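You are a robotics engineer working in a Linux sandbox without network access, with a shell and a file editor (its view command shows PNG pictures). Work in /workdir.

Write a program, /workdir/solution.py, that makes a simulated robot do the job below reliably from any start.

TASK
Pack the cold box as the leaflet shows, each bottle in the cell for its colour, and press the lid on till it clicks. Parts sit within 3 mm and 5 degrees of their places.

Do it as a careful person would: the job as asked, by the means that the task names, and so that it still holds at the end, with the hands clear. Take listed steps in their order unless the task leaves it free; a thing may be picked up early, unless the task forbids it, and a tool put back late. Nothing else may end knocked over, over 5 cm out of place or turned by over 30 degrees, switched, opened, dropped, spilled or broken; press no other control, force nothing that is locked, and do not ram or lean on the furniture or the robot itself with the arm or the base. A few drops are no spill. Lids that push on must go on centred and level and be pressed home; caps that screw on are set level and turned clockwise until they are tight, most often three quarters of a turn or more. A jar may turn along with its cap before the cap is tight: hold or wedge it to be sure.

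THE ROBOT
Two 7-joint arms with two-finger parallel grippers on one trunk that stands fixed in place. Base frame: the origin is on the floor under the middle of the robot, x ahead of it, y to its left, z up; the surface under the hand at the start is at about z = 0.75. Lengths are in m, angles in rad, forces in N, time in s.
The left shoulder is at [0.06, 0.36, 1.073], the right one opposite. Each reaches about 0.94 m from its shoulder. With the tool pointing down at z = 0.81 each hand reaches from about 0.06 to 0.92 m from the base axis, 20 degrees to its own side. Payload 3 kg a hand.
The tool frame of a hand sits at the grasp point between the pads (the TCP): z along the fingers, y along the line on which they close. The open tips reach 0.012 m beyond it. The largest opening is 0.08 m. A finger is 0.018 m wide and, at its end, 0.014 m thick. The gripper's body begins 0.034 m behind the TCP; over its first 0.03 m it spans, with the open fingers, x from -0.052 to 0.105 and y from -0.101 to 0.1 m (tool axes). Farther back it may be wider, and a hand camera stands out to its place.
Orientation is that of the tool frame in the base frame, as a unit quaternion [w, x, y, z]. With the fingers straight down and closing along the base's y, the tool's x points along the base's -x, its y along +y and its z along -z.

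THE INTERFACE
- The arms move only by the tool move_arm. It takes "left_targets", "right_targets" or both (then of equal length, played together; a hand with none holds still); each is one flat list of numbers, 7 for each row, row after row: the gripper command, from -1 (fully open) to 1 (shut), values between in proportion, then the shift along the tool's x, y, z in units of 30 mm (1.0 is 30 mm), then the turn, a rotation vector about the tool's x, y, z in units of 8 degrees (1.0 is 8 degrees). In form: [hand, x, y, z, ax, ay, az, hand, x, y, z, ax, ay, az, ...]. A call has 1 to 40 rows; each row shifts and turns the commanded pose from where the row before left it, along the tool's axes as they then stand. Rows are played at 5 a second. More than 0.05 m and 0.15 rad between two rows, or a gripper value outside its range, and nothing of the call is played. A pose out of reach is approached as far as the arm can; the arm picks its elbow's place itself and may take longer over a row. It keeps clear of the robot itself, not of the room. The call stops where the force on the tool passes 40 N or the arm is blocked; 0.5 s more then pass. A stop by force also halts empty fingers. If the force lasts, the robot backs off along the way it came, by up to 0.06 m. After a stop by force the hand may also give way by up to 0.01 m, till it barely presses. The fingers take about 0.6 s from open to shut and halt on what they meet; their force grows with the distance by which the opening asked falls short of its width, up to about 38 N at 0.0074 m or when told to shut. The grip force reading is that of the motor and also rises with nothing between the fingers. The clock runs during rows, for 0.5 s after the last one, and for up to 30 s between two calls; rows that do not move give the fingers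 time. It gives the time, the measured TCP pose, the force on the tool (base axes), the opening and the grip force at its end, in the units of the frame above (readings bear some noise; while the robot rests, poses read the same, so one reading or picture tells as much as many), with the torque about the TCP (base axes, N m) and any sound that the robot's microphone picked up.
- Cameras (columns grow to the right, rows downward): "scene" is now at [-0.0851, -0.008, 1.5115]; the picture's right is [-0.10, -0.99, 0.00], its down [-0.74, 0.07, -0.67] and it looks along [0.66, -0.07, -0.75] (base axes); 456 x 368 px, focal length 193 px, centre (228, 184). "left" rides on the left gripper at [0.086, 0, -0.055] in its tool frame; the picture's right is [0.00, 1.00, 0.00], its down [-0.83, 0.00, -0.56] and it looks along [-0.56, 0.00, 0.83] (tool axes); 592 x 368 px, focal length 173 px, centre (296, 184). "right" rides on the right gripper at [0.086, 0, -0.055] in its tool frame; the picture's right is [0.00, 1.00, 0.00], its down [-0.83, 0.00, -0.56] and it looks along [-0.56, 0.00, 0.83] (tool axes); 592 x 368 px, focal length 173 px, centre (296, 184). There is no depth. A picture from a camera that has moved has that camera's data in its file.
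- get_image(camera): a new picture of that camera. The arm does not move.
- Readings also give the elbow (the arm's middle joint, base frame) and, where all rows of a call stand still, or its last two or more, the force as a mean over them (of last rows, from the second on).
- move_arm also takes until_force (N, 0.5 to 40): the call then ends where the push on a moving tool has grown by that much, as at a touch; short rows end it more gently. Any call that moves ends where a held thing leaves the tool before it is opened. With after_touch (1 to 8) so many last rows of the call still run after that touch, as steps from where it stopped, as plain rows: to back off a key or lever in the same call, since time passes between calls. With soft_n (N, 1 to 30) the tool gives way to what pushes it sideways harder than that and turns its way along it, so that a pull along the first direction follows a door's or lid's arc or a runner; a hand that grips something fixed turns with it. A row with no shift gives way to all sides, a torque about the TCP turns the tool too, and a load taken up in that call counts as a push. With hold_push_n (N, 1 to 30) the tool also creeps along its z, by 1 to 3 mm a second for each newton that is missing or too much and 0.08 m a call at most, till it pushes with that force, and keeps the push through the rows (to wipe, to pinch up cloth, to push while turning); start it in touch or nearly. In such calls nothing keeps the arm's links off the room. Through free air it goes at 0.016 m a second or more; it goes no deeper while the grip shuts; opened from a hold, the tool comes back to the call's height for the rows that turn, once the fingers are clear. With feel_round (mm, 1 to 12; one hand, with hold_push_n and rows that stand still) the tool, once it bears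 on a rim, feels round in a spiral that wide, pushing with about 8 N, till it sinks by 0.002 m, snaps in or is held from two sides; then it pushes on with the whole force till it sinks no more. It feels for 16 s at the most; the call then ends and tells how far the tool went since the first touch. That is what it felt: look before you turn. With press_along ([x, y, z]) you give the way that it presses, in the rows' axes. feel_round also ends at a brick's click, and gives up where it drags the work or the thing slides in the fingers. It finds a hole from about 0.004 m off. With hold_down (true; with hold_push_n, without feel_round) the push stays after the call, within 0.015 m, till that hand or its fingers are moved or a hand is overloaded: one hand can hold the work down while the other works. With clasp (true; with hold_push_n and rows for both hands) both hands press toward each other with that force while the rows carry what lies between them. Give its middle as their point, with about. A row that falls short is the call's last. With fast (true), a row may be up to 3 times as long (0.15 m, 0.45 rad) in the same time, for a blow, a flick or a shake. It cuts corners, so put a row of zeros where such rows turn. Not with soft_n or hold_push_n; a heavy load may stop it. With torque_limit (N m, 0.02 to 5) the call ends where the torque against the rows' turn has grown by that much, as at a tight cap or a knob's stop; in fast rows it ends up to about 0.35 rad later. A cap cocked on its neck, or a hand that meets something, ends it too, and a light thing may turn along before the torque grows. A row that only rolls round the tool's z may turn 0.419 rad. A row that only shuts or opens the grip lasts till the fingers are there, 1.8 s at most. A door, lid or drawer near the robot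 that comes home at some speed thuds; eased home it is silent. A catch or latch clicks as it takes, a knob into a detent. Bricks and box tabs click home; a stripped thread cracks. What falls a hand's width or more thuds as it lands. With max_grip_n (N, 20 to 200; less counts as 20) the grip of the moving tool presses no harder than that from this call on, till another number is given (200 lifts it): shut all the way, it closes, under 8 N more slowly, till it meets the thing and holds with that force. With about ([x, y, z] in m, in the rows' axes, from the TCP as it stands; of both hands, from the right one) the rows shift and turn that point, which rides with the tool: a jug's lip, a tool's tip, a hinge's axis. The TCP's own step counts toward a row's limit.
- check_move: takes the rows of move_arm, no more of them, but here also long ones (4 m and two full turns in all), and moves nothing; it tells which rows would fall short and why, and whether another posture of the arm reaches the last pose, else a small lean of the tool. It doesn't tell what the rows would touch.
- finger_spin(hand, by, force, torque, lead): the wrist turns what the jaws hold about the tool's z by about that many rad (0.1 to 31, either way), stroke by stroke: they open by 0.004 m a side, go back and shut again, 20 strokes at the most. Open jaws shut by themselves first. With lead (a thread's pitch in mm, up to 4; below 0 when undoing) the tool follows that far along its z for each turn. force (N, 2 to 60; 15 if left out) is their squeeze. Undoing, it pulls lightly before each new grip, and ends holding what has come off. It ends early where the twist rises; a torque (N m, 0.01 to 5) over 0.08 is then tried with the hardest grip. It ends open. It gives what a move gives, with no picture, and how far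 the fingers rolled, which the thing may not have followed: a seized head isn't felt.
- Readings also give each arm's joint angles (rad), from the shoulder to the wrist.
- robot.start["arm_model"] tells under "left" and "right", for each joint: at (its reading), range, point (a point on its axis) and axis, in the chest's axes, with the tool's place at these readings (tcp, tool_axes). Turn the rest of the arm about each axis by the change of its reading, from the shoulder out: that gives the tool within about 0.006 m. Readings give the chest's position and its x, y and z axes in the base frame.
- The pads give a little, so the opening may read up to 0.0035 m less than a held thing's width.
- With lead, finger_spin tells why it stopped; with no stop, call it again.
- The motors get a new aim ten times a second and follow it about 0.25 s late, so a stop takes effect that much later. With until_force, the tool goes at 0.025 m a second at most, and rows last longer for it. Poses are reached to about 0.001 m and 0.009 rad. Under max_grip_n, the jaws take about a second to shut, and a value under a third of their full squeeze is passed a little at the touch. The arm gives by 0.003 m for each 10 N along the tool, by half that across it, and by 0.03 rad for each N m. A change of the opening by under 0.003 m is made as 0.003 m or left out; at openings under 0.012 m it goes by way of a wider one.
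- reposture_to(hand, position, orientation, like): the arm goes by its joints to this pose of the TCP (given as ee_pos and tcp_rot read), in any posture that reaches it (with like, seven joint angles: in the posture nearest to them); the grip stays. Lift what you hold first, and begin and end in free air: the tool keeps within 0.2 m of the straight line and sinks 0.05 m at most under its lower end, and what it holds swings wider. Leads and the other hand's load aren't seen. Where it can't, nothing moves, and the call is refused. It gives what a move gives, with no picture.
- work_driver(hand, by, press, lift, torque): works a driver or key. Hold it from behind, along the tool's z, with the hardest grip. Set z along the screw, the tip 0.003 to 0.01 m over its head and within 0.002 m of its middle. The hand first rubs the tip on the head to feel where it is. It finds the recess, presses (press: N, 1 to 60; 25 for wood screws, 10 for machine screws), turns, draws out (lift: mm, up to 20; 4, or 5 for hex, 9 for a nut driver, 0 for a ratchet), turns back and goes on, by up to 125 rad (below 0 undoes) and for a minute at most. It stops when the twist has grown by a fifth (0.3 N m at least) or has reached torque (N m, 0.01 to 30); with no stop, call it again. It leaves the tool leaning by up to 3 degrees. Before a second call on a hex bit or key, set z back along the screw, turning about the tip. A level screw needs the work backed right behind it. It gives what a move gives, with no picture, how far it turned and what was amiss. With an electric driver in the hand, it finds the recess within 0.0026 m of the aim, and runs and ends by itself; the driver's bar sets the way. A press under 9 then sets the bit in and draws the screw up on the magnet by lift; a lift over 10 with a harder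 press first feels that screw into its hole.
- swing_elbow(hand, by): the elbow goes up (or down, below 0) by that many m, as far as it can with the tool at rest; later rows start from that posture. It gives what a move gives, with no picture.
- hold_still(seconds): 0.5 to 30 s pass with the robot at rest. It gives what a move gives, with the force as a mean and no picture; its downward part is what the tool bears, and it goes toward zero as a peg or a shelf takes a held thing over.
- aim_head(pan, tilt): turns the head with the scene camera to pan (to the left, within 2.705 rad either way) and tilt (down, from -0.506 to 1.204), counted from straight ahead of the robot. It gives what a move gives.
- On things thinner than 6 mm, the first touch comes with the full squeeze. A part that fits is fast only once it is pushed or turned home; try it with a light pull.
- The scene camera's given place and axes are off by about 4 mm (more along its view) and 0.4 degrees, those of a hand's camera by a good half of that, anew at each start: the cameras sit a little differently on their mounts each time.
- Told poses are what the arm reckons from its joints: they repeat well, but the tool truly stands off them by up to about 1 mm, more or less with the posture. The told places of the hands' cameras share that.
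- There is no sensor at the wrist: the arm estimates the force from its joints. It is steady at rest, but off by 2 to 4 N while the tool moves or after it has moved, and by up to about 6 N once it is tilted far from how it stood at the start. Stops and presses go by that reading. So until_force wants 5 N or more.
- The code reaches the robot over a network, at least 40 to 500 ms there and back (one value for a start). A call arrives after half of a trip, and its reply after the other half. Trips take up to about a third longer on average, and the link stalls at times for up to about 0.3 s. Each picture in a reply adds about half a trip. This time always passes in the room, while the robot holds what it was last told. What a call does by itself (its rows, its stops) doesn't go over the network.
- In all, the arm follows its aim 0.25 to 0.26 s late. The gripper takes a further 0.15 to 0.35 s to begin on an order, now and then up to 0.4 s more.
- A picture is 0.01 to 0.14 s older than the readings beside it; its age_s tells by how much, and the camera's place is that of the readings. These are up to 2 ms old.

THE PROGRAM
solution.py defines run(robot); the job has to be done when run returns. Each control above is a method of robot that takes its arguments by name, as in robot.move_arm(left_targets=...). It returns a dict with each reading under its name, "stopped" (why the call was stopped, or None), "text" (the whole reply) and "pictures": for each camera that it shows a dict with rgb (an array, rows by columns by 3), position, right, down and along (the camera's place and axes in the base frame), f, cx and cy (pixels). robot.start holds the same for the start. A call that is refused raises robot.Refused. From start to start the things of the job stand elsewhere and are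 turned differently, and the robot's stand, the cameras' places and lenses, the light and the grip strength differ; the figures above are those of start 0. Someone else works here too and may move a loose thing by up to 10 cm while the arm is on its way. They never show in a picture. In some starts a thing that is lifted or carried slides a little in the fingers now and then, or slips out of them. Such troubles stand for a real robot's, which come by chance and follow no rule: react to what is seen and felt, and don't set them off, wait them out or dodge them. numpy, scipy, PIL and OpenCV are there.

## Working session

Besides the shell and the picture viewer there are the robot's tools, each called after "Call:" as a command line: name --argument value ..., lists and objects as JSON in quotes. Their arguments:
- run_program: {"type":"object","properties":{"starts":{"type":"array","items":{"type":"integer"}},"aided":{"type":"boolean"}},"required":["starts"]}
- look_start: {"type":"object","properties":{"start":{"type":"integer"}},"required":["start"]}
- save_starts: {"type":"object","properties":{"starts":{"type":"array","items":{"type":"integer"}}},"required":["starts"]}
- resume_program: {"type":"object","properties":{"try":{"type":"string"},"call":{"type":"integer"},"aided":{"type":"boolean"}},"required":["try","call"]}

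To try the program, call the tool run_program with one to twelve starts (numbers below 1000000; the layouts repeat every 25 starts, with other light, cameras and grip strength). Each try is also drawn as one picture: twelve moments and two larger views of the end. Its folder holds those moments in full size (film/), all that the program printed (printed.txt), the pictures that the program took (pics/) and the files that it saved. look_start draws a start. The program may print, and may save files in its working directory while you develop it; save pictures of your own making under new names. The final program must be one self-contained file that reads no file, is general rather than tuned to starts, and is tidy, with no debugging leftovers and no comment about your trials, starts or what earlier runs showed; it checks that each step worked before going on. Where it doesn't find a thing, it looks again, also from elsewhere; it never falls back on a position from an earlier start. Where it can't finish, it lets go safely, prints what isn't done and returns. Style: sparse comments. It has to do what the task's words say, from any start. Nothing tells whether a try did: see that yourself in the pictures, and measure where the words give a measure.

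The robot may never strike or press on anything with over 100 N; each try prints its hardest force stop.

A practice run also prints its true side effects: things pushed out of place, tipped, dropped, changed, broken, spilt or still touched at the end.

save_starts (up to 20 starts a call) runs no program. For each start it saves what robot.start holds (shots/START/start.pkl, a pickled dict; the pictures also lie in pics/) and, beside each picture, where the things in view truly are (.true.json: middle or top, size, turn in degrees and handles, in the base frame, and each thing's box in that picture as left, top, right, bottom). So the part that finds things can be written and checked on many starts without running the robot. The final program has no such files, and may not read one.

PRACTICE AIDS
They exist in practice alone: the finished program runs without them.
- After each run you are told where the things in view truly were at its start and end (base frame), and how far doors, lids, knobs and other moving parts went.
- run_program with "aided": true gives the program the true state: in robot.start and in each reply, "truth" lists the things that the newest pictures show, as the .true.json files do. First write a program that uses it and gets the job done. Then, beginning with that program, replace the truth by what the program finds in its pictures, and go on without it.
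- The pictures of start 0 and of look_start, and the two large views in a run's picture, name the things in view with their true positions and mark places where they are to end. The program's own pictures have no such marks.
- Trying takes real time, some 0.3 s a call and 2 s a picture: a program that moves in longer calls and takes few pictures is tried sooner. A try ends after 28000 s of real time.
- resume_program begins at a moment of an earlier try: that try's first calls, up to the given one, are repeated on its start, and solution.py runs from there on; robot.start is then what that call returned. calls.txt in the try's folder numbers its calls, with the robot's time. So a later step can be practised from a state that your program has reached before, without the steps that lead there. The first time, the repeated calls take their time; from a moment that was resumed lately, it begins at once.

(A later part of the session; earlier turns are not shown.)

```bash
cd /workdir; ls -la . dev; wc -l dev/*.py; cat dev/p1_geo.py
```

```text
.:
total 48
drwxr-xr-x  8 agent agent 4096 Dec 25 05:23 .
drwxr-xr-x 22 root  root  4096 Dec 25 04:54 ..
drwxr-xr-x  2 agent agent 4096 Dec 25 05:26 dev
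drwxr-xr-x  2 agent agent 4096 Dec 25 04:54 pics
drwxr-xr-x  5 agent agent 4096 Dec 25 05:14 runs
drwxr-xr-x 17 agent agent 4096 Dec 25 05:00 shots
-rw-r--r--  1 agent agent 4388 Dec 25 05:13 solution.py
drwxr-xr-x  3 agent agent 4096 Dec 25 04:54 start0
-rw-r--r--  1 agent agent  258 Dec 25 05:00 up.py
drwxr-xr-x  2 agent agent 4096 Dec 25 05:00 v

dev:
total 88
drwxr-xr-x 2 agent agent  4096 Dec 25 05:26 .
drwxr-xr-x 8 agent agent  4096 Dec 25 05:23 ..
-rw-r--r-- 1 agent agent  2501 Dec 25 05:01 base0.py
-rw-r--r-- 1 agent agent  1655 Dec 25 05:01 e1.py
-rw-r--r-- 1 agent agent  2147 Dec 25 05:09 e2.py
-rw-r--r-- 1 agent agent  1887 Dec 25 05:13 e3.py
-rw-r--r-- 1 agent agent  1400 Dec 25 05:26 lab.py
-rw-r--r-- 1 agent agent  1546 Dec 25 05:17 m1.py
-rw-r--r-- 1 agent agent  2665 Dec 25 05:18 m2.py
-rw-r--r-- 1 agent agent  5466 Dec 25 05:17 meas.py
-rw-r--r-- 1 agent agent   736 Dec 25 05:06 mont.py
-rw-r--r-- 1 agent agent 12358 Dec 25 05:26 p1_geo.py
-rw-r--r-- 1 agent agent  7448 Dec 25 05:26 p2_arm.py
-rw-r--r-- 1 agent agent 11692 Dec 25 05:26 p3_see.py
-rw-r--r-- 1 agent agent  1233 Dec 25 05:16 util.py
   54 dev/base0.py
   29 dev/e1.py
   33 dev/e2.py
   35 dev/e3.py
   22 dev/lab.py
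   19 dev/m1.py
   40 dev/m2.py
   88 dev/meas.py
   13 dev/mont.py
  324 dev/p1_geo.py
  149 dev/p2_arm.py
  225 dev/p3_see.py
   20 dev/util.py
 1051 total
"""Packs the cold box as its leaflet shows and presses the lid on.

Every part is a small 3-D model that is fitted to the pictures. The box frame has its origin under
the middle of the box, x toward the logger's end and y away from the parts' holders.
"""
import itertools

import cv2
import numpy as np
from scipy.spatial.transform import Rotation

UP = np.array([0.0, 0.0, 1.0])
DOWN = np.diag([-1.0, 1.0, -1.0])


class Trouble(Exception):
    """A step didn't work."""


# ---------------------------------------------------------------- geometry

def turn(vector):
    return Rotation.from_rotvec(vector).as_matrix()


def turn_of(matrix):
    return Rotation.from_matrix(matrix).as_rotvec()


def pose(position=(0, 0, 0), axes=None):
    T = np.eye(4)
    T[:3, 3] = position
    if axes is not None:
        T[:3, :3] = axes
    return T


def flat(x, y, z=0.0, yaw=0.0):
    c, s = np.cos(yaw), np.sin(yaw)
    return np.array([[c, -s, 0, x], [s, c, 0, y], [0, 0, 1, z], [0, 0, 0, 1.0]])


def twist(six):
    return pose(six[:3], turn(six[3:]))


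def inv(T):
    return pose(-T[:3, 3] @ T[:3, :3], T[:3, :3].T)


def carry(T, points):
    return np.asarray(points, float) @ T[:3, :3].T + T[:3, 3]


def shifted(T, by):
    return pose(T[:3, 3] + by, T[:3, :3])


def raised(T, by):
    return shifted(T, by * UP)


def unit(v):
    return v / (np.linalg.norm(v, axis=-1, keepdims=True) + 1e-12)


def wrap(angle):
    return (angle + np.pi) % (2 * np.pi) - np.pi


def yaw_of(T):
    return np.arctan2(T[1, 0], T[0, 0])


def tilt_of(T):
    return np.arccos(np.clip(T[2, 2], -1, 1))


def swing_to(axis):
    """The shortest turn that takes the upward direction to this axis, as a rotation vector."""
    normal = np.cross(UP, axis)
    return unit(normal) * np.arctan2(np.linalg.norm(normal), axis[2])


def tool_axes(heading, pitch=0.0):
    """Fingers down, the camera looking toward heading; pitch swings the fingertips that way."""
    return turn([0, 0, heading]) @ turn([0, -pitch, 0]) @ DOWN


# ---------------------------------------------------------------- shapes

SIDES = 12


def block(x0, x1, y0, y1, z0, z1):
    """A convex solid is a set of planes, (normal, -offset) in each row."""
    (x0, x1), (y0, y1) = sorted((x0, x1)), sorted((y0, y1))
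    planes = [(1, 0, 0, -x1), (-1, 0, 0, x0), (0, 1, 0, -y1), (0, -1, 0, y0), (0, 0, 1, -z1), (0, 0, -1, z0)]
    return np.array(planes + planes[:1] * (SIDES - 4), float)


def cone(r0, z0, r1, z1):
    a = np.arange(SIDES) * 2 * np.pi / SIDES
    slope = (r1 - r0) / (z1 - z0)
    side = np.c_[np.cos(a), np.sin(a), np.full(SIDES, -slope), np.full(SIDES, slope * z0 - r0)]
    return np.vstack([side / np.hypot(1, slope), [(0, 0, 1, -z1), (0, 0, -1, z0)]])


def outline(hx, hy, z):
    c = [(-hx, -hy, z), (hx, -hy, z), (hx, hy, z), (-hx, hy, z)]
    return [(c[i], c[(i + 1) % 4]) for i in range(4)]


def posts(hx, hy, z0, z1):
    return [((x, y, z0), (x, y, z1)) for x in (-hx, hx) for y in (-hy, hy)]


def ring(x, y, z, r, start=0.0, end=2 * np.pi, n=24):
    a = np.linspace(start, end, n + 1)
    p = np.c_[x + 1.004 * r * np.cos(a), y + 1.004 * r * np.sin(a), np.full(n + 1, z)]
    return list(zip(p[:-1], p[1:]))


def skin(x0, x1, y0, y1, z0, z1, step):
    """Points all over the faces of a block."""
    axes = [np.linspace(a, b, int(np.ceil(abs(b - a) / step)) + 1) for a, b in ((x0, x1), (y0, y1), (z0, z1))]
    grid = np.stack(np.meshgrid(*axes, indexing='ij'), -1)
    inner = np.zeros(grid.shape[:3], bool)
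    inner[1:-1, 1:-1, 1:-1] = True
    return grid[~inner]


class Shape:
    """Edges to be found in pictures, solids that hide and obstruct, and points on the surface."""

    def __init__(self, lines, solids, hull, shrink=0.0004):
        self.lines = np.array(lines, float).reshape(-1, 2, 3)
        self.solids = np.array(solids)
        self.hull = np.array(hull, float)
        self.shrink = shrink
        self.height = self.hull[:, 2].max()
        self.middle = (self.hull.min(0) + self.hull.max(0)) / 2
        self.radius = np.linalg.norm(self.hull - self.middle, axis=1).max()

    def edges(self, eye):
        return self.lines


class Round(Shape):
    """A body of revolution, given as (radius, height) pairs from the foot up."""

    def __init__(self, profile, creases):
        self.sections = [(*a, *b) for a, b in zip(profile, profile[1:]) if b[1] > a[1]]
        self.profile, self.creases = profile, creases
        a = np.arange(12) * np.pi / 6
        hull = [(r * np.cos(t), r * np.sin(t), z) for r0, z0, r1, z1 in self.sections for t in a
                for r, z in np.linspace((r0, z0), (r1, z1), int((z1 - z0) / 0.015) + 2)]
        super().__init__([], [cone(*s) for s in self.sections], hull, shrink=0.0012)

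    def edges(self, eye):
        away, toward = np.hypot(*eye[:2]) + 1e-9, np.arctan2(eye[1], eye[0])
        lines = []
        for r0, z0, r1, z1 in self.sections:
            k = (r0 + (r1 - r0) * (eye[2] - z0) / (z1 - z0)) / away
            if abs(k) < 1 and z1 - z0 > 0.005:
                for a in (toward + np.arccos(k), toward - np.arccos(k)):
                    lines.append([(r * np.cos(a), r * np.sin(a), z) for r, z in ((r0, z0), (r1, z1))])
        for r, z in self.creases:
            lines += ring(0, 0, z, r, n=24 if r > 0.01 else 12)
        return np.array(lines, float)


FLOOR, RIB, SHOULDER, RIM = 0.016, 0.060, 0.074, 0.084
BOARD_THICK = 0.009
HOLE = (0.086, -0.0268)
SLOT_X = 0.0247
CELL_X, CELL_Y = 0.051, 0.026
POCKET_X = 0.107
LID_BODY, LID_TOP = 0.050, 0.070


def box_shape():
    lines = outline(0.134, 0.0665, SHOULDER) + outline(0.126, 0.0585, RIM) + outline(0.118, 0.0505, RIM)
    lines += posts(0.134, 0.0665, 0.015, SHOULDER) + ring(*HOLE, RIB, 0.0066, n=12)
    solids = [block(-0.134, 0.134, -0.0665, 0.0665, 0, FLOOR)]
    for s in (1, -1):
        lines.append(((s * 0.0962, -0.0505, RIB), (s * 0.0962, 0.0505, RIB)))
        for t in (0.002, -0.002):
            lines += [((s * 0.076, t, RIB), (s * 0.076, np.sign(t) * 0.0505, RIB)),
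                      ((s * 0.076, t, RIB), (s * 0.0837, t, RIB)), ((s * 0.076, t, RIB), (s * 0.076, t, FLOOR))]
        solids += [block(s * 0.118, s * 0.134, -0.0665, 0.0665, 0, SHOULDER),
                   block(s * 0.118, s * 0.126, -0.0585, 0.0585, 0, RIM),
                   block(-0.134, 0.134, s * 0.0505, s * 0.0665, 0, SHOULDER),
                   block(-0.126, 0.126, s * 0.0505, s * 0.0585, 0, RIM),
                   block(s * 0.076, s * 0.0962, -0.0505, 0.0505, 0, RIB)]
    return Shape(lines, solids, skin(-0.134, 0.134, -0.0665, 0.0665, 0, RIM, 0.02))


def card_shape(half, slots):
    t, h = 0.0015, 0.056
    ends = [-half] + [x + d for x in slots for d in (-0.0048, 0.0048)] + [half]
    lines = posts(half, t, 0.003, h) + [((x, -t, z), (x, t, z)) for x in (-half, half) for z in (0, h)]
    for y in (-t, t):
        lines += [((a, y, h), (b, y, h)) for a, b in zip(ends[::2], ends[1::2])]
        lines += [((x + d, y, 0.030), (x + d, y, 0.052)) for x in slots for d in (-0.0018, 0.0018)]
        lines += [((s * 0.006, y, 0), (s * half, y, 0)) for s in (-1, 1)]
    return Shape(lines, [block(-half, half, -t, t, 0, h)], skin(-half, half, -t, t, 0, h, 0.015), 0.0002)


class Pack(Shape):
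    """A slab with rounded edges, of which only the silhouette is sharp."""

    HALF, ROUND = np.array([0.049, 0.010, 0.043]), 0.004

    def __init__(self):
        x, y, z = self.HALF
        super().__init__([], [block(-x, x, -y, y, 0, 2 * z)], skin(-x, x, -y, y, 0, 2 * z, 0.02), 0.003)

    def edges(self, eye):
        core, lines = self.HALF - self.ROUND, []
        eye = eye - self.middle
        for along in range(3):
            i, j = (along + 1) % 3, (along + 2) % 3
            for signs in itertools.product((1, -1), repeat=2):
                centre = core[[i, j]] * signs
                d = eye[[i, j]] - centre
                spread = np.arccos(min(1, self.ROUND / np.linalg.norm(d)))
                for a in np.arctan2(d[1], d[0]) + np.array([spread, -spread]):
                    normal = np.array([np.cos(a), np.sin(a)])
                    if (normal * signs >= 0).all():
                        line = np.zeros((2, 3))
                        line[:, [i, j]] = centre + self.ROUND * normal
                        line[:, along] = -core[along], core[along]
                        lines.append(line + self.middle)
        return np.array(lines).reshape(-1, 2, 3)


def lid_shape():
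    x, y, hx, hy = 0.1342, 0.0666, 0.0444, 0.0126
    lines = outline(x, y, 0) + outline(x, y, LID_BODY) + posts(x, y, 0, LID_BODY)
    lines += outline(hx, hy, LID_BODY) + outline(hx, hy, LID_TOP - 0.0004) + posts(hx, hy, LID_BODY, LID_TOP)
    solids = [block(-x, x, -y, y, 0, LID_BODY), block(-hx, hx, -hy, hy, LID_BODY - 0.002, LID_TOP - 0.0004)]
    return Shape(lines, solids, np.vstack([skin(-x, x, -y, y, 0, LID_BODY, 0.025), [(0, 0, LID_TOP)]]))


SLANT = pose((0, 0, 0.1325), turn([np.radians(54), 0, 0]))


def leaflet_shape():
    x, y = 0.21, 0.162
    sheet, foot = block(-x, x, -y, y, -0.02, 0) @ inv(SLANT), block(-x, x, 0.0, 0.1, 0, 0.12)
    return Shape(carry(SLANT, outline(x, y, 0)), [sheet, foot], carry(SLANT, skin(-x, x, -y, y, -0.02, 0, 0.1)))


# Holders on the packing board: the part that stands in it, and its place in the box frame.
HOLDERS = [('long divider', -0.030, -0.124, 0), ('short divider', -0.095, -0.180, 0),
           ('short divider', 0.035, -0.180, 0), ('ice pack', 0.235, -0.147, np.pi / 2),
           ('ice pack', 0.315, -0.147, np.pi / 2), ('logger', 0.145, -0.137, 0)]
HOLDER_SIZE = {'long divider': (0.062, 0.012, 0.015), 'short divider': (0.040, 0.012, 0.015),
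               'ice pack': (0.040, 0.020, 0.015), 'logger': (0.016, 0.016, 0.025)}
BOARD_SPAN = (-0.39, 0.39, -0.21, 0.086)


def board_shape():
    solids = [block(*BOARD_SPAN, -0.02, 0), block(-0.9, 0.7, -0.25, 0.6, -0.1, -BOARD_THICK),
              block(-0.145, 0.145, -0.035, 0.035, -0.01, 0.012), block(-0.05, 0.05, -0.078, 0.078, -0.01, 0.012)]
    for name, x, y, yaw in HOLDERS:
        hx, hy, h = HOLDER_SIZE[name]
        solids.append(block(-hx, hx, -hy, hy, -0.01, h) @ inv(flat(x, y, 0, yaw)))
    return Shape([], solids, skin(-0.9, 0.7, -0.25, 0.6, -0.1, 0.025, 1.0))


def backdrop_shape():
    """The goods behind the board, of which the robot keeps clear."""
    span = (-0.45, 0.13, 0.135, 0.5, -0.01, 0.75)
    return Shape([], [block(*span)], skin(*span, 1.0))


SHAPES = {
    'box': box_shape(), 'board': board_shape(), 'backdrop': backdrop_shape(), 'leaflet': leaflet_shape(),
    'lid': lid_shape(), 'long divider': card_shape(0.0827, (-SLOT_X, SLOT_X)),
    'short divider': card_shape(0.0493, ()), 'ice pack': Pack(),
    'logger': Round([(0.0056, 0), (0.0056, 0.061), (0.0073, 0.064), (0.0073, 0.088)], [(0.0073, 0.0876)]),
    'bottle': Round([(0.0185, 0), (0.0211, 0.003), (0.0211, 0.060), (0.0147, 0.073), (0.0147, 0.092)],
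                    [(0.0185, 0), (0.0211, 0.060), (0.0147, 0.073), (0.0147, 0.0917)]),
}


class Thing:
    def __init__(self, kind, at, colour=None):
        self.kind, self.at, self.colour = kind, at, colour
        self.shape = SHAPES[kind]
        self.name = f'{colour} {kind}' if kind == 'bottle' else kind
        self.packed = False

    def solids(self):
        return self.shape.solids @ inv(self.at)

    def middle(self):
        return carry(self.at, self.shape.middle)


def gap(points, things, radii=0.0):
    """How far the points stay from the things; below zero where they enter them."""
    least = 0.05
    for thing in things:
        near = np.linalg.norm(points - thing.middle(), axis=1) - radii < thing.shape.radius + least
        if near.any():
            planes = thing.solids()
            depth = (planes[..., :3] @ points[near].T + planes[..., 3:]).max(1)
            least = min(least, (depth - (radii[near] if np.ndim(radii) else radii)).min())
    return least


def hidden(eye, points, solids, grown):
    """Which points a solid, grown by so much, hides from the eye."""
    start = solids[..., :3] @ eye + solids[..., 3] - grown
    rate = solids[..., :3] @ (points - eye).T
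    rate[np.abs(rate) < 1e-12] = 1e-12
    t = -start[..., None] / rate
    enter, leave = np.where(rate < 0, t, 0).max(1), np.where(rate > 0, t, 1).min(1)
    return (np.maximum(enter, 0) < np.minimum(leave, 1)).any(0)
```

```bash
cd /workdir; cat dev/p2_arm.py; cat dev/p3_see.py; cat dev/lab.py
```

```text
# ---------------------------------------------------------------- arms

EYE = pose((0.086, 0, -0.055), np.array([[0, 1, 0], [-0.8268, 0, -0.5624], [-0.5624, 0, 0.8268]]).T)
WIDE = 0.08
PALM = np.vstack([skin(-0.021, 0.021, -0.101, 0.101, -0.050, -0.0345, 0.011),
                  skin(-0.032, 0.032, -0.104, 0.104, -0.125, -0.058, 0.023),
                  skin(0.068, 0.105, -0.018, 0.018, -0.075, -0.036, 0.013),
                  skin(0.03, 0.07, -0.008, 0.008, -0.095, -0.062, 0.02)])
FINGER = np.array([(x, y, z) for z, w, y0, y1 in ((0.012, 0.009, 0.002, 0.014), (0.003, 0.009, 0, 0.015),
                                                  (-0.007, 0.0095, 0.002, 0.016), (-0.017, 0.0105, 0.008, 0.022),
                                                  (-0.027, 0.0105, 0.012, 0.027))
                   for x in (-w, 0, w) for y in (y0, (y0 + y1) / 2, y1)])


def hand_points(opening):
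    finger = FINGER + (0, opening / 2, 0)
    return np.vstack([PALM, finger, finger * (1, -1, 1)])


def finger_solids(opening):
    w = opening / 2
    return np.array([block(-0.0105, 0.0105, s * (w + y0), s * (w + y1), z0, z1) for s in (1, -1)
                     for y0, y1, z0, z1 in ((0, 0.015, -0.012, 0.012), (0.005, 0.027, -0.04, -0.008))])


class Arm:
    def __init__(self, robot, side):
        self.robot, self.side = robot, side
        self.sign = 1 if side == 'left' else -1
        start = robot.start
        model = start['arm_model'][side]
        chest = pose(start['chest position'], np.array(start['chest axes'], float).T)
        self.zero, self.range = np.array(model['at']), np.array(model['range'])
        self.points = carry(chest, model['point'])
        self.axes = unit(np.array(model['axis']) @ chest[:3, :3].T)
        self.tool = chest @ pose(model['tcp'], np.array(model['tool_axes']).T)
        self.shoulder = self.points[0]
        self.read(start)
        self.aim = self.at
        self.width = WIDE
        self.load = None
        self.hold = None

    def read(self, reply):
        w, x, y, z = reply[self.side + '_tcp_rot']
        self.at = pose(reply[self.side + '_ee_pos'], Rotation.from_quat([x, y, z, w]).as_matrix())
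        self.joints = np.array(reply[self.side + '_joint angles'])
        self.force = np.array(reply[self.side + '_ft_force'])
        self.opening = reply[self.side + '_opening']
        self.reply = reply

    def chain(self, q):
        """Tool axes and place, joint points and joint axes for rows of joint angles."""
        R, p = np.tile(np.eye(3), (len(q), 1, 1)), np.zeros((len(q), 3))
        points, axes = [], []
        for i in range(7):
            points.append(R @ self.points[i] + p)
            axes.append(R @ self.axes[i])
            R = R @ turn((q[:, i:i + 1] - self.zero[i]) * self.axes[i])
            p = points[-1] - R @ self.points[i]
        return R @ self.tool[:3, :3], R @ self.tool[:3, 3] + p, np.stack(points, 1), np.stack(axes, 1)

    def bearing(self, position):
        d = np.asarray(position) - self.shoulder
        return np.arctan2(d[..., 1], d[..., 0])

    def split(self, T):
        """A tool pose's lean, and its heading as the wrist gets there."""
        lean = swing_to(-T[:3, 2])
        centre = self.bearing(T[:3, 3]) + self.sign * self.range[6].mean()
        return lean, centre + wrap(yaw_of(turn(-lean) @ T[:3, :3] @ DOWN) - centre)

    def solve(self, poses):
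        """Joint angles for tool poses with the elbow up, and how awkward each is (inf: out of reach)."""
        poses = np.array(poses)
        bearing = self.bearing(poses[:, :3, 3])
        q = np.tile([0, 0.5, 0, 1.7, 0, 0.95, 0.0], (len(poses), 1))
        q[:, 0] = -self.sign * bearing
        q[:, 6] = self.sign * (np.array([self.split(T)[1] for T in poses]) - bearing)
        free = [0, 1, 3, 4, 5, 6]
        for _ in range(22):
            R, p, points, axes = self.chain(q)
            miss = np.c_[poses[:, :3, 3] - p, 0.3 * turn_of(poses[:, :3, :3] @ R.transpose(0, 2, 1))]
            J = np.concatenate([np.cross(axes, p[:, None] - points), 0.3 * axes], 2)[:, free]
            step = np.linalg.solve(J @ J.transpose(0, 2, 1) + 1e-4 * np.eye(6), J @ miss[..., None])[..., 0]
            q[:, free] += step / np.maximum(1, np.abs(step).max(1, keepdims=True) / 0.4)
            q[:, 3] = np.maximum(q[:, 3], 0.6)
        room = np.minimum(q - self.range[:, 0], self.range[:, 1] - q).min(1)
        cost = (4 * np.maximum(0, 1.1 - q[:, 3]) ** 2 + 6 * np.maximum(0, 0.5 - q[:, 5]) ** 2
                + 3 * np.maximum(0, 0.5 - room) ** 2 + 0.15 * q[:, 4] ** 2 + 0.03 * q[:, 6] ** 2)
        cost[(np.linalg.norm(miss, axis=1) > 0.0005) | (room < 0.12) | (q[:, 5] < 0.15)] = np.inf
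        return q, cost

    def links(self, q):
        """Balls that cover the forearm and the wrist: their middles and radii."""
        _, tip, points, axes = (a[0] for a in self.chain(q[None]))
        elbow, wrist, flange = points[3], points[5], points[6]
        balls = [(elbow + t * (wrist - elbow), 0.065) for t in (0, 0.25, 0.5, 0.75)]
        balls += [(wrist + t * axes[5], 0.055) for t in (-0.06, 0, 0.06)]
        balls += [(flange + t * unit(flange - tip), 0.05) for t in (0.035, 0.08, 0.13)]
        return np.array([b[0] for b in balls]), np.array([b[1] for b in balls])

    def between(self, A, B, step=0.04, angle=0.13):
        """Poses from A (left out) to B, turning the way round that the wrist allows."""
        (lean0, heading0), (lean1, heading1) = self.split(A), self.split(B)
        swept = np.linalg.norm(lean1 - lean0) + abs(heading1 - heading0)
        n = int(max(1, np.ceil(np.linalg.norm(B[:3, 3] - A[:3, 3]) / step), np.ceil(swept / angle)))
        return [pose(A[:3, 3] + t * (B[:3, 3] - A[:3, 3]),
                     turn(lean0 + t * (lean1 - lean0)) @ tool_axes(heading0 + t * (heading1 - heading0)))
                for t in np.arange(1, n + 1) / n]

    def play(self, poses, **options):
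        """Leads the tool through the poses. Returns why it was stopped, or None."""
        grip = float(np.clip(1 - 2 * self.width / WIDE, -1, 1))
        for first in range(0, len(poses), 40):
            rows = []
            for T in poses[first:first + 40]:
                step = inv(self.aim) @ T
                rows += [grip, *(step[:3, 3] / 0.03), *(turn_of(step[:3, :3]) / np.radians(8))]
                self.aim = T
            self.read(self.robot.move_arm(**{self.side + '_targets': [float(v) for v in rows]}, **options))
            off = inv(self.aim) @ self.at
            off = np.r_[off[:3, 3], turn_of(off[:3, :3])]
            if self.reply['stopped'] or 'hold_push_n' in options or np.linalg.norm(off[:3]) > 0.006:
                self.aim = self.at
            elif np.linalg.norm(self.force) < 6:
                self.aim = self.aim @ twist(0.3 * off)
            if self.reply['stopped']:
                return self.reply['stopped']
        return None

    def move(self, *goals, step=0.04, **options):
        poses = [self.aim]
        for goal in goals:
            poses += poses[1:][-1:] + self.between(poses[-1], goal, step)
        return self.play(poses[1:], **options)

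    def short_of(self, T):
        off = inv(T) @ self.at
        return np.linalg.norm(off[:3, 3]) > 0.006 or np.linalg.norm(turn_of(off[:3, :3])) > 0.04

    def jaws(self, width):
        self.width = width
        self.play([self.aim] * 3)

    def rest(self):
        self.read(self.robot.hold_still(seconds=0.5))


# ---------------------------------------------------------------- pictures

class Camera:
    """What has been learnt of a camera: how it sits on its mount, and its colour cast."""

    def __init__(self, name):
        self.name = name
        self.mount = np.eye(4)
        self.gains = np.ones(3, np.float32)
        self.known = False


def ramp(value, low, high):
    return np.clip((value - low) / (high - low), 0, 1)


# Middle and half-width of the hue, and the least saturation.
HUES = {'pink': (338, 17, 0.36), 'green': (122, 26, 0.36), 'yellow': (45, 10, 0.70), 'blue': (208, 16, 0.50),
        'orange': (17, 10, 0.68), 'wood': (35, 13, 0.28)}
FLAVOURS = ('pink', 'green', 'yellow')


class View:
    def __init__(self, picture, camera, opening=None):
        axes = np.array([picture['right'], picture['down'], picture['along']], float).T
        self.told = pose(picture['position'], Rotation.from_matrix(axes).as_matrix())
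        self.camera, self.opening = camera, opening
        self.f, self.centre = picture['f'], np.array([picture['cx'], picture['cy']])
        self.rgb = cv2.GaussianBlur(np.asarray(picture['rgb'])[..., :3].astype(np.float32), (0, 0), 0.5)
        self.size = np.array(self.rgb.shape[1::-1])
        self.tool = None if opening is None else self.told @ inv(EYE)
        self.usable = np.ones(self.rgb.shape[:2], np.float32)
        if opening is not None:
            self.usable[int(self.centre[1] + 0.76 * self.f):] = 0
            for side in (1, -1):
                for part in (FINGER[:, 2] > -0.01, FINGER[:, 2] < 0):
                    points = np.vstack([FINGER[part], FINGER[part] - (0, 0, 0.008)]) + (0, opening / 2, 0)
                    pixels = self.pixels(carry(inv(EYE), points * (1, side, 1)))
                    cv2.fillConvexPoly(self.usable, cv2.convexHull(pixels.round().astype(np.int32)), 0)
            self.usable = cv2.erode(self.usable, np.ones((13, 13)))
        self.usable[:3] = self.usable[-3:] = self.usable[:, :3] = self.usable[:, -3:] = 0

    @property
    def eye(self):
        return self.told @ self.camera.mount

    def pixels(self, local):
        ahead = local[..., 2:] > 0.02
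        return np.where(ahead, self.centre + self.f * local[..., :2] / np.maximum(local[..., 2:], 0.02), -99.0)

    def project(self, points):
        return self.pixels(carry(inv(self.eye), points))

    @staticmethod
    def sample(image, pixels, method=cv2.INTER_LINEAR):
        spots = (pixels.reshape(-1, 2) - 0.5).astype(np.float32)
        count = len(spots)
        spots = np.vstack([spots, np.zeros((-count % 512 + 512, 2), np.float32)]).reshape(-1, 512, 2)
        values = cv2.remap(image, spots, None, method).reshape(-1, *image.shape[2:])
        return values[:count].reshape(pixels.shape[:-1] + image.shape[2:])

    def colours(self):
        """For each colour a picture that runs from 0 to 1 where that colour shows."""
        hue, saturation, value = cv2.split(cv2.cvtColor(self.rgb * self.camera.gains / 255, cv2.COLOR_RGB2HSV))
        lit = ramp(value, 0.05, 0.12) * self.usable
        maps = {name: lit * ramp(saturation, least - 0.08, least + 0.04)
                * ramp(np.abs((hue - middle + 180) % 360 - 180), width + 3, width - 3)
                for name, (middle, width, least) in HUES.items()}
        maps['wood'] *= 1 - maps['yellow']
        maps['white'] = self.usable * ramp(saturation, 0.3, 0.2) * ramp(value, 0.25, 0.4)
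        return maps

    def find_edges(self, pixels, normals, reach):
        """The offset along each normal to the likeliest edge within reach, and that edge's strength."""
        steps = np.arange(-reach - 1.5, reach + 1.51, 0.5)
        across = pixels[:, None] + steps[:, None] * normals[:, None]
        along = normals[:, None, ::-1] * (1, -1)
        profile = sum(self.sample(self.rgb, across + k * along, cv2.INTER_CUBIC) for k in (-1.3, 0, 1.3)) / 3
        slope = np.linalg.norm(profile[:, 2:] - profile[:, :-2], axis=2)
        peak = (slope[:, 1:-1] >= slope[:, :-2]) & (slope[:, 1:-1] > slope[:, 2:])
        merit = peak * np.sqrt(slope[:, 1:-1]) * np.exp(-0.5 * (steps[2:-2] / (0.7 * reach)) ** 2)
        row, best = np.arange(len(pixels)), merit.argmax(1)
        a, b, c = slope[row, best], slope[row, best + 1], slope[row, best + 2]
        return steps[best + 2] + 0.25 * (a - c) / np.minimum(a - 2 * b + c, -1e-6), b * (merit.max(1) > 0)


def visible_edges(view, eye, shape, at, others):
    """Points on the shape's edges that the view shows, with their pixels and normals."""
    local = inv(eye) @ at
    seen_from = inv(local)[:3, 3]
    lines = shape.edges(seen_from)
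    span = np.linalg.norm(lines[:, 1] - lines[:, 0], axis=1)
    spacing = max(0.002, 3 * np.linalg.norm(seen_from - shape.middle) / view.f)
    counts = np.maximum(1, span / spacing).astype(int)
    lines = np.repeat(lines, counts, axis=0)
    share = np.concatenate([(np.arange(n) + 0.5) / n for n in counts] + [np.zeros(0)])[:, None]
    points = lines[:, 0] + share * (lines[:, 1] - lines[:, 0])
    pixels = view.pixels(carry(local, points))
    along = view.pixels(carry(local, points + 1e-4 * unit(lines[:, 1] - lines[:, 0]))) - pixels
    keep = (view.sample(view.usable, pixels) > 0.99) & (np.linalg.norm(along, axis=1) > 1e-3)
    keep[keep] = ~hidden(seen_from, points[keep], shape.solids, -shape.shrink)
    for other in others:
        if keep.any():
            grown = -0.001 if other.kind in ('board', 'leaflet') else 0.0012
            keep[keep] = ~hidden(eye[:3, 3], carry(at, points[keep]), other.solids(), grown)
    return points[keep], pixels[keep], unit(along[keep])[:, ::-1] * (1, -1)


class Fit:
    """Fits a shape's pose to the edges in some views, from a guess and its spread (in the shape's axes).

    With learn, the mount of the views' camera is fitted too.
    """

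    def __init__(self, shape, guess, spread, views, others=(), reaches=(5, 4, 3, 2.5, 2, 1.5), jitter=0.0003,
                 learn=False):
        others = [o for o in others if o.kind != 'backdrop']
        mount = views[0].camera.mount
        sigma = [*spread] + ([0.0022] * 3 + [0.004] * 3 if learn else [1e-6] * 6)
        for view in views:
            slack = jitter if view.camera.known or learn else 0.004
            sigma += [slack] * 3 + [2 * slack] * 3
        sigma = np.array(sigma) + 1e-7
        x = np.zeros(len(sigma))
        base = np.r_[mount[:3, 3], turn_of(mount[:3, :3])] if learn else np.zeros(6)
        centre = pose(shape.middle)
        for reach in reaches:
            self.at = guess @ centre @ twist(x[:6]) @ inv(centre)
            prior = x.copy()
            prior[6:12] += base
            H, g, hits = np.diag(sigma ** -2), -prior / sigma ** 2, []
            for k, view in enumerate(views):
                own = slice(12 + 6 * k, 18 + 6 * k)
                eye = view.eye @ twist(x[6:12] + x[own])
                points, pixels, normals = visible_edges(view, eye, shape, self.at, others)
                if len(points) < 4:
                    continue
                offset, strength = view.find_edges(pixels, normals, reach)
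                local = inv(eye) @ self.at
                seen = carry(local, points)
                a = np.c_[normals, -(normals * seen[:, :2]).sum(1) / seen[:, 2]] * view.f / seen[:, 2:]
                b = a @ local[:3, :3]
                J = np.zeros((len(points), len(x)))
                J[:, :3] = a @ (inv(eye) @ guess)[:3, :3]
                J[:, 3:6] = np.cross(points - shape.middle, b)
                J[:, 6:12] = J[:, own] = -np.c_[a, np.cross(seen, a)]
                weight = ramp(strength, 2, 14) / (1 + (offset / (0.3 * reach)) ** 2) / 0.6 ** 2
                H += J.T @ (J * weight[:, None])
                g += J.T @ (weight * offset)
                hits.append(ramp(strength, 2.5, 6) * ramp(np.abs(offset), 1.0, 0.6))
            x += np.linalg.solve(H, g)
        self.at = guess @ centre @ twist(x[:6]) @ inv(centre)
        self.mount = mount @ twist(x[6:12])
        self.moved = x[:6]
        self.doubt = np.sqrt(np.diag(np.linalg.inv(H)))[:6]
        hits = np.concatenate(hits + [np.zeros(0)])
        self.count = len(hits)
        self.match = hits.sum() / (len(hits) + 5)
        self.merit = hits.sum() - 0.35 * len(hits) - 0.5 * np.sum((x[:6] / sigma[:6]) ** 2)


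def best_fit(shape, guesses, spread, views, others=(), **options):
    return max((Fit(shape, guess, spread, views, others, **options) for guess in guesses), key=lambda f: f.merit)


def around(T, dx, dy):
    return [T] + [T @ pose(d) for d in ((dx, 0, 0), (-dx, 0, 0), (0, dy, 0), (0, -dy, 0)) if any(d)]


class Plane:
    """A level grid of cells, for finding things by their look from above."""

    def __init__(self, frame, x0, x1, y0, y1, cell):
        self.frame, self.cell = frame, cell
        self.x, self.y = np.meshgrid(np.arange(x0, x1, cell), np.arange(y0, y1, cell))

    def points(self, z):
        return carry(self.frame, np.stack([self.x, self.y, np.full_like(self.x, z)], -1))

    def match(self, layer, spots, yaw):
        """For each cell, the layer's mean over the spots when they are turned by yaw and put there."""
        cells = np.round(np.asarray(spots)[:, :2] @ turn([0, 0, yaw])[:2, :2].T / self.cell).astype(int)
        half = np.abs(cells).max(0)
        kernel = np.zeros(2 * half[::-1] + 1, np.float32)
        np.add.at(kernel, (cells[:, 1] + half[1], cells[:, 0] + half[0]), 1 / len(cells))
        return cv2.filter2D(layer.astype(np.float32), -1, kernel, borderType=cv2.BORDER_CONSTANT)

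    def peaks(self, scores, yaws, z, count, apart):
        """The best poses in a stack of scores, one layer for each yaw."""
        scores, found = np.array(scores), []
        for _ in range(count):
            k, i, j = np.unravel_index(scores.argmax(), scores.shape)
            found.append((scores[k, i, j], self.frame @ flat(self.x[i, j], self.y[i, j], z, yaws[k])))
            near = np.hypot(self.x - self.x[i, j], self.y - self.y[i, j]) < apart
            for m in np.flatnonzero(np.abs(wrap(np.array(yaws) - yaws[k])) < 0.15):
                scores[m][near] = -9
        return found


def patch(x0, x1, y0, y1, step=0.01):
    return np.array(list(itertools.product(np.arange(x0, x1 + 1e-6, step), np.arange(y0, y1 + 1e-6, step))))


def find_board(views, table):
    """Likely places of the box, from the colours of the packing board and of what stands on it."""
    plane = Plane(np.eye(4), -0.2, 1.5, -1.2, 1.4, 0.008)
    maps = [view.colours() for view in views]

    def layer(colour, z):
        pixels = [view.project(plane.points(table + BOARD_THICK + z)) for view in views]
        shows = sum(View.sample(m[colour], p) for m, p in zip(maps, pixels))
        return shows / (sum(View.sample(v.usable, p) for v, p in zip(views, pixels)) + 0.5)

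    x0, x1, y0, y1 = BOARD_SPAN
    packs = [(x, y + d) for name, x, y, _ in HOLDERS if name == 'ice pack' for d in np.linspace(-0.04, 0.04, 9)]
    beyond = np.vstack([patch(x0, x1, y0 - 0.035, y0 - 0.015), patch(x1 + 0.015, x1 + 0.06, y0, y1)])
    wood, blue, white = layer('wood', 0), layer('blue', 0.075) + layer('blue', 0.045), layer('white', 0.075)
    terms = [(wood, patch(x0 + 0.1, x1 - 0.01, y0 + 0.01, -0.08), 1.0), (wood, beyond, -1.0), (blue, packs, 0.5),
             (blue, np.array(packs) + (0, 0.11), -0.25), (layer('orange', 0.075), [HOLDERS[-1][1:3]], 0.2),
             (white - layer('wood', 0.075), patch(-0.125, 0.125, -0.06, 0.06), 0.7)]
    yaws = np.radians(np.arange(-180, 1, 2.5))
    scores = [sum(w * plane.match(image, spots, yaw) for image, spots, w in terms) for yaw in yaws]
    return plane.peaks(scores, yaws, table + BOARD_THICK, 3, 0.03)


"""dev: load the parts into one namespace"""
import glob,pickle,json,sys,time
for f in sorted(glob.glob('/workdir/dev/p[0-9]_*.py')): exec(compile(open(f).read(),f,'exec'))
from meas import tile
def truth(i):
    t={}
    for c in ['scene','right','left']:
        for x in json.load(open(f'/workdir/shots/{i%25}/pics/000_{c}.true.json'))['things']: t[(x['name'],tuple(x['centre']))]=x
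    return list(t.values())
def true_box(i):
    T=truth(i); b=[x for x in T if x['name']=='cold box']
    if b: return flat(*b[0]['centre'][:2],.759,np.radians(b[0]['yaw']))
    b=[x for x in T if x['name']=='long divider'][0]; return flat(*b['centre'][:2],.759,np.radians(b['yaw']))@pose((.03,.124,0))
def overlay(view,things,others=(),s=3,crop=True):
    im=cv2.resize(np.clip(view.rgb[...,::-1],0,255).astype(np.uint8),None,fx=s,fy=s,interpolation=cv2.INTER_CUBIC); allp=[]
    for t in things:
        _,px,_=visible_edges(view,view.eye,t.shape,t.at,[o for o in others if o is not t and o.kind!='backdrop']); allp.append(px)
        for a in px: cv2.circle(im,(int(a[0]*s),int(a[1]*s)),1,(0,0,255) if t.colour not in('pink','orange') else (255,255,0),-1)
    allp=np.vstack(allp) if allp else []
    if crop and len(allp):
        lo=np.maximum((allp.min(0)-12)*s,0).astype(int); hi=((allp.max(0)+12)*s).astype(int); im=im[lo[1]:hi[1],lo[0]:hi[0]]
    return im[::-1,::-1] if view.opening is not None else im
```

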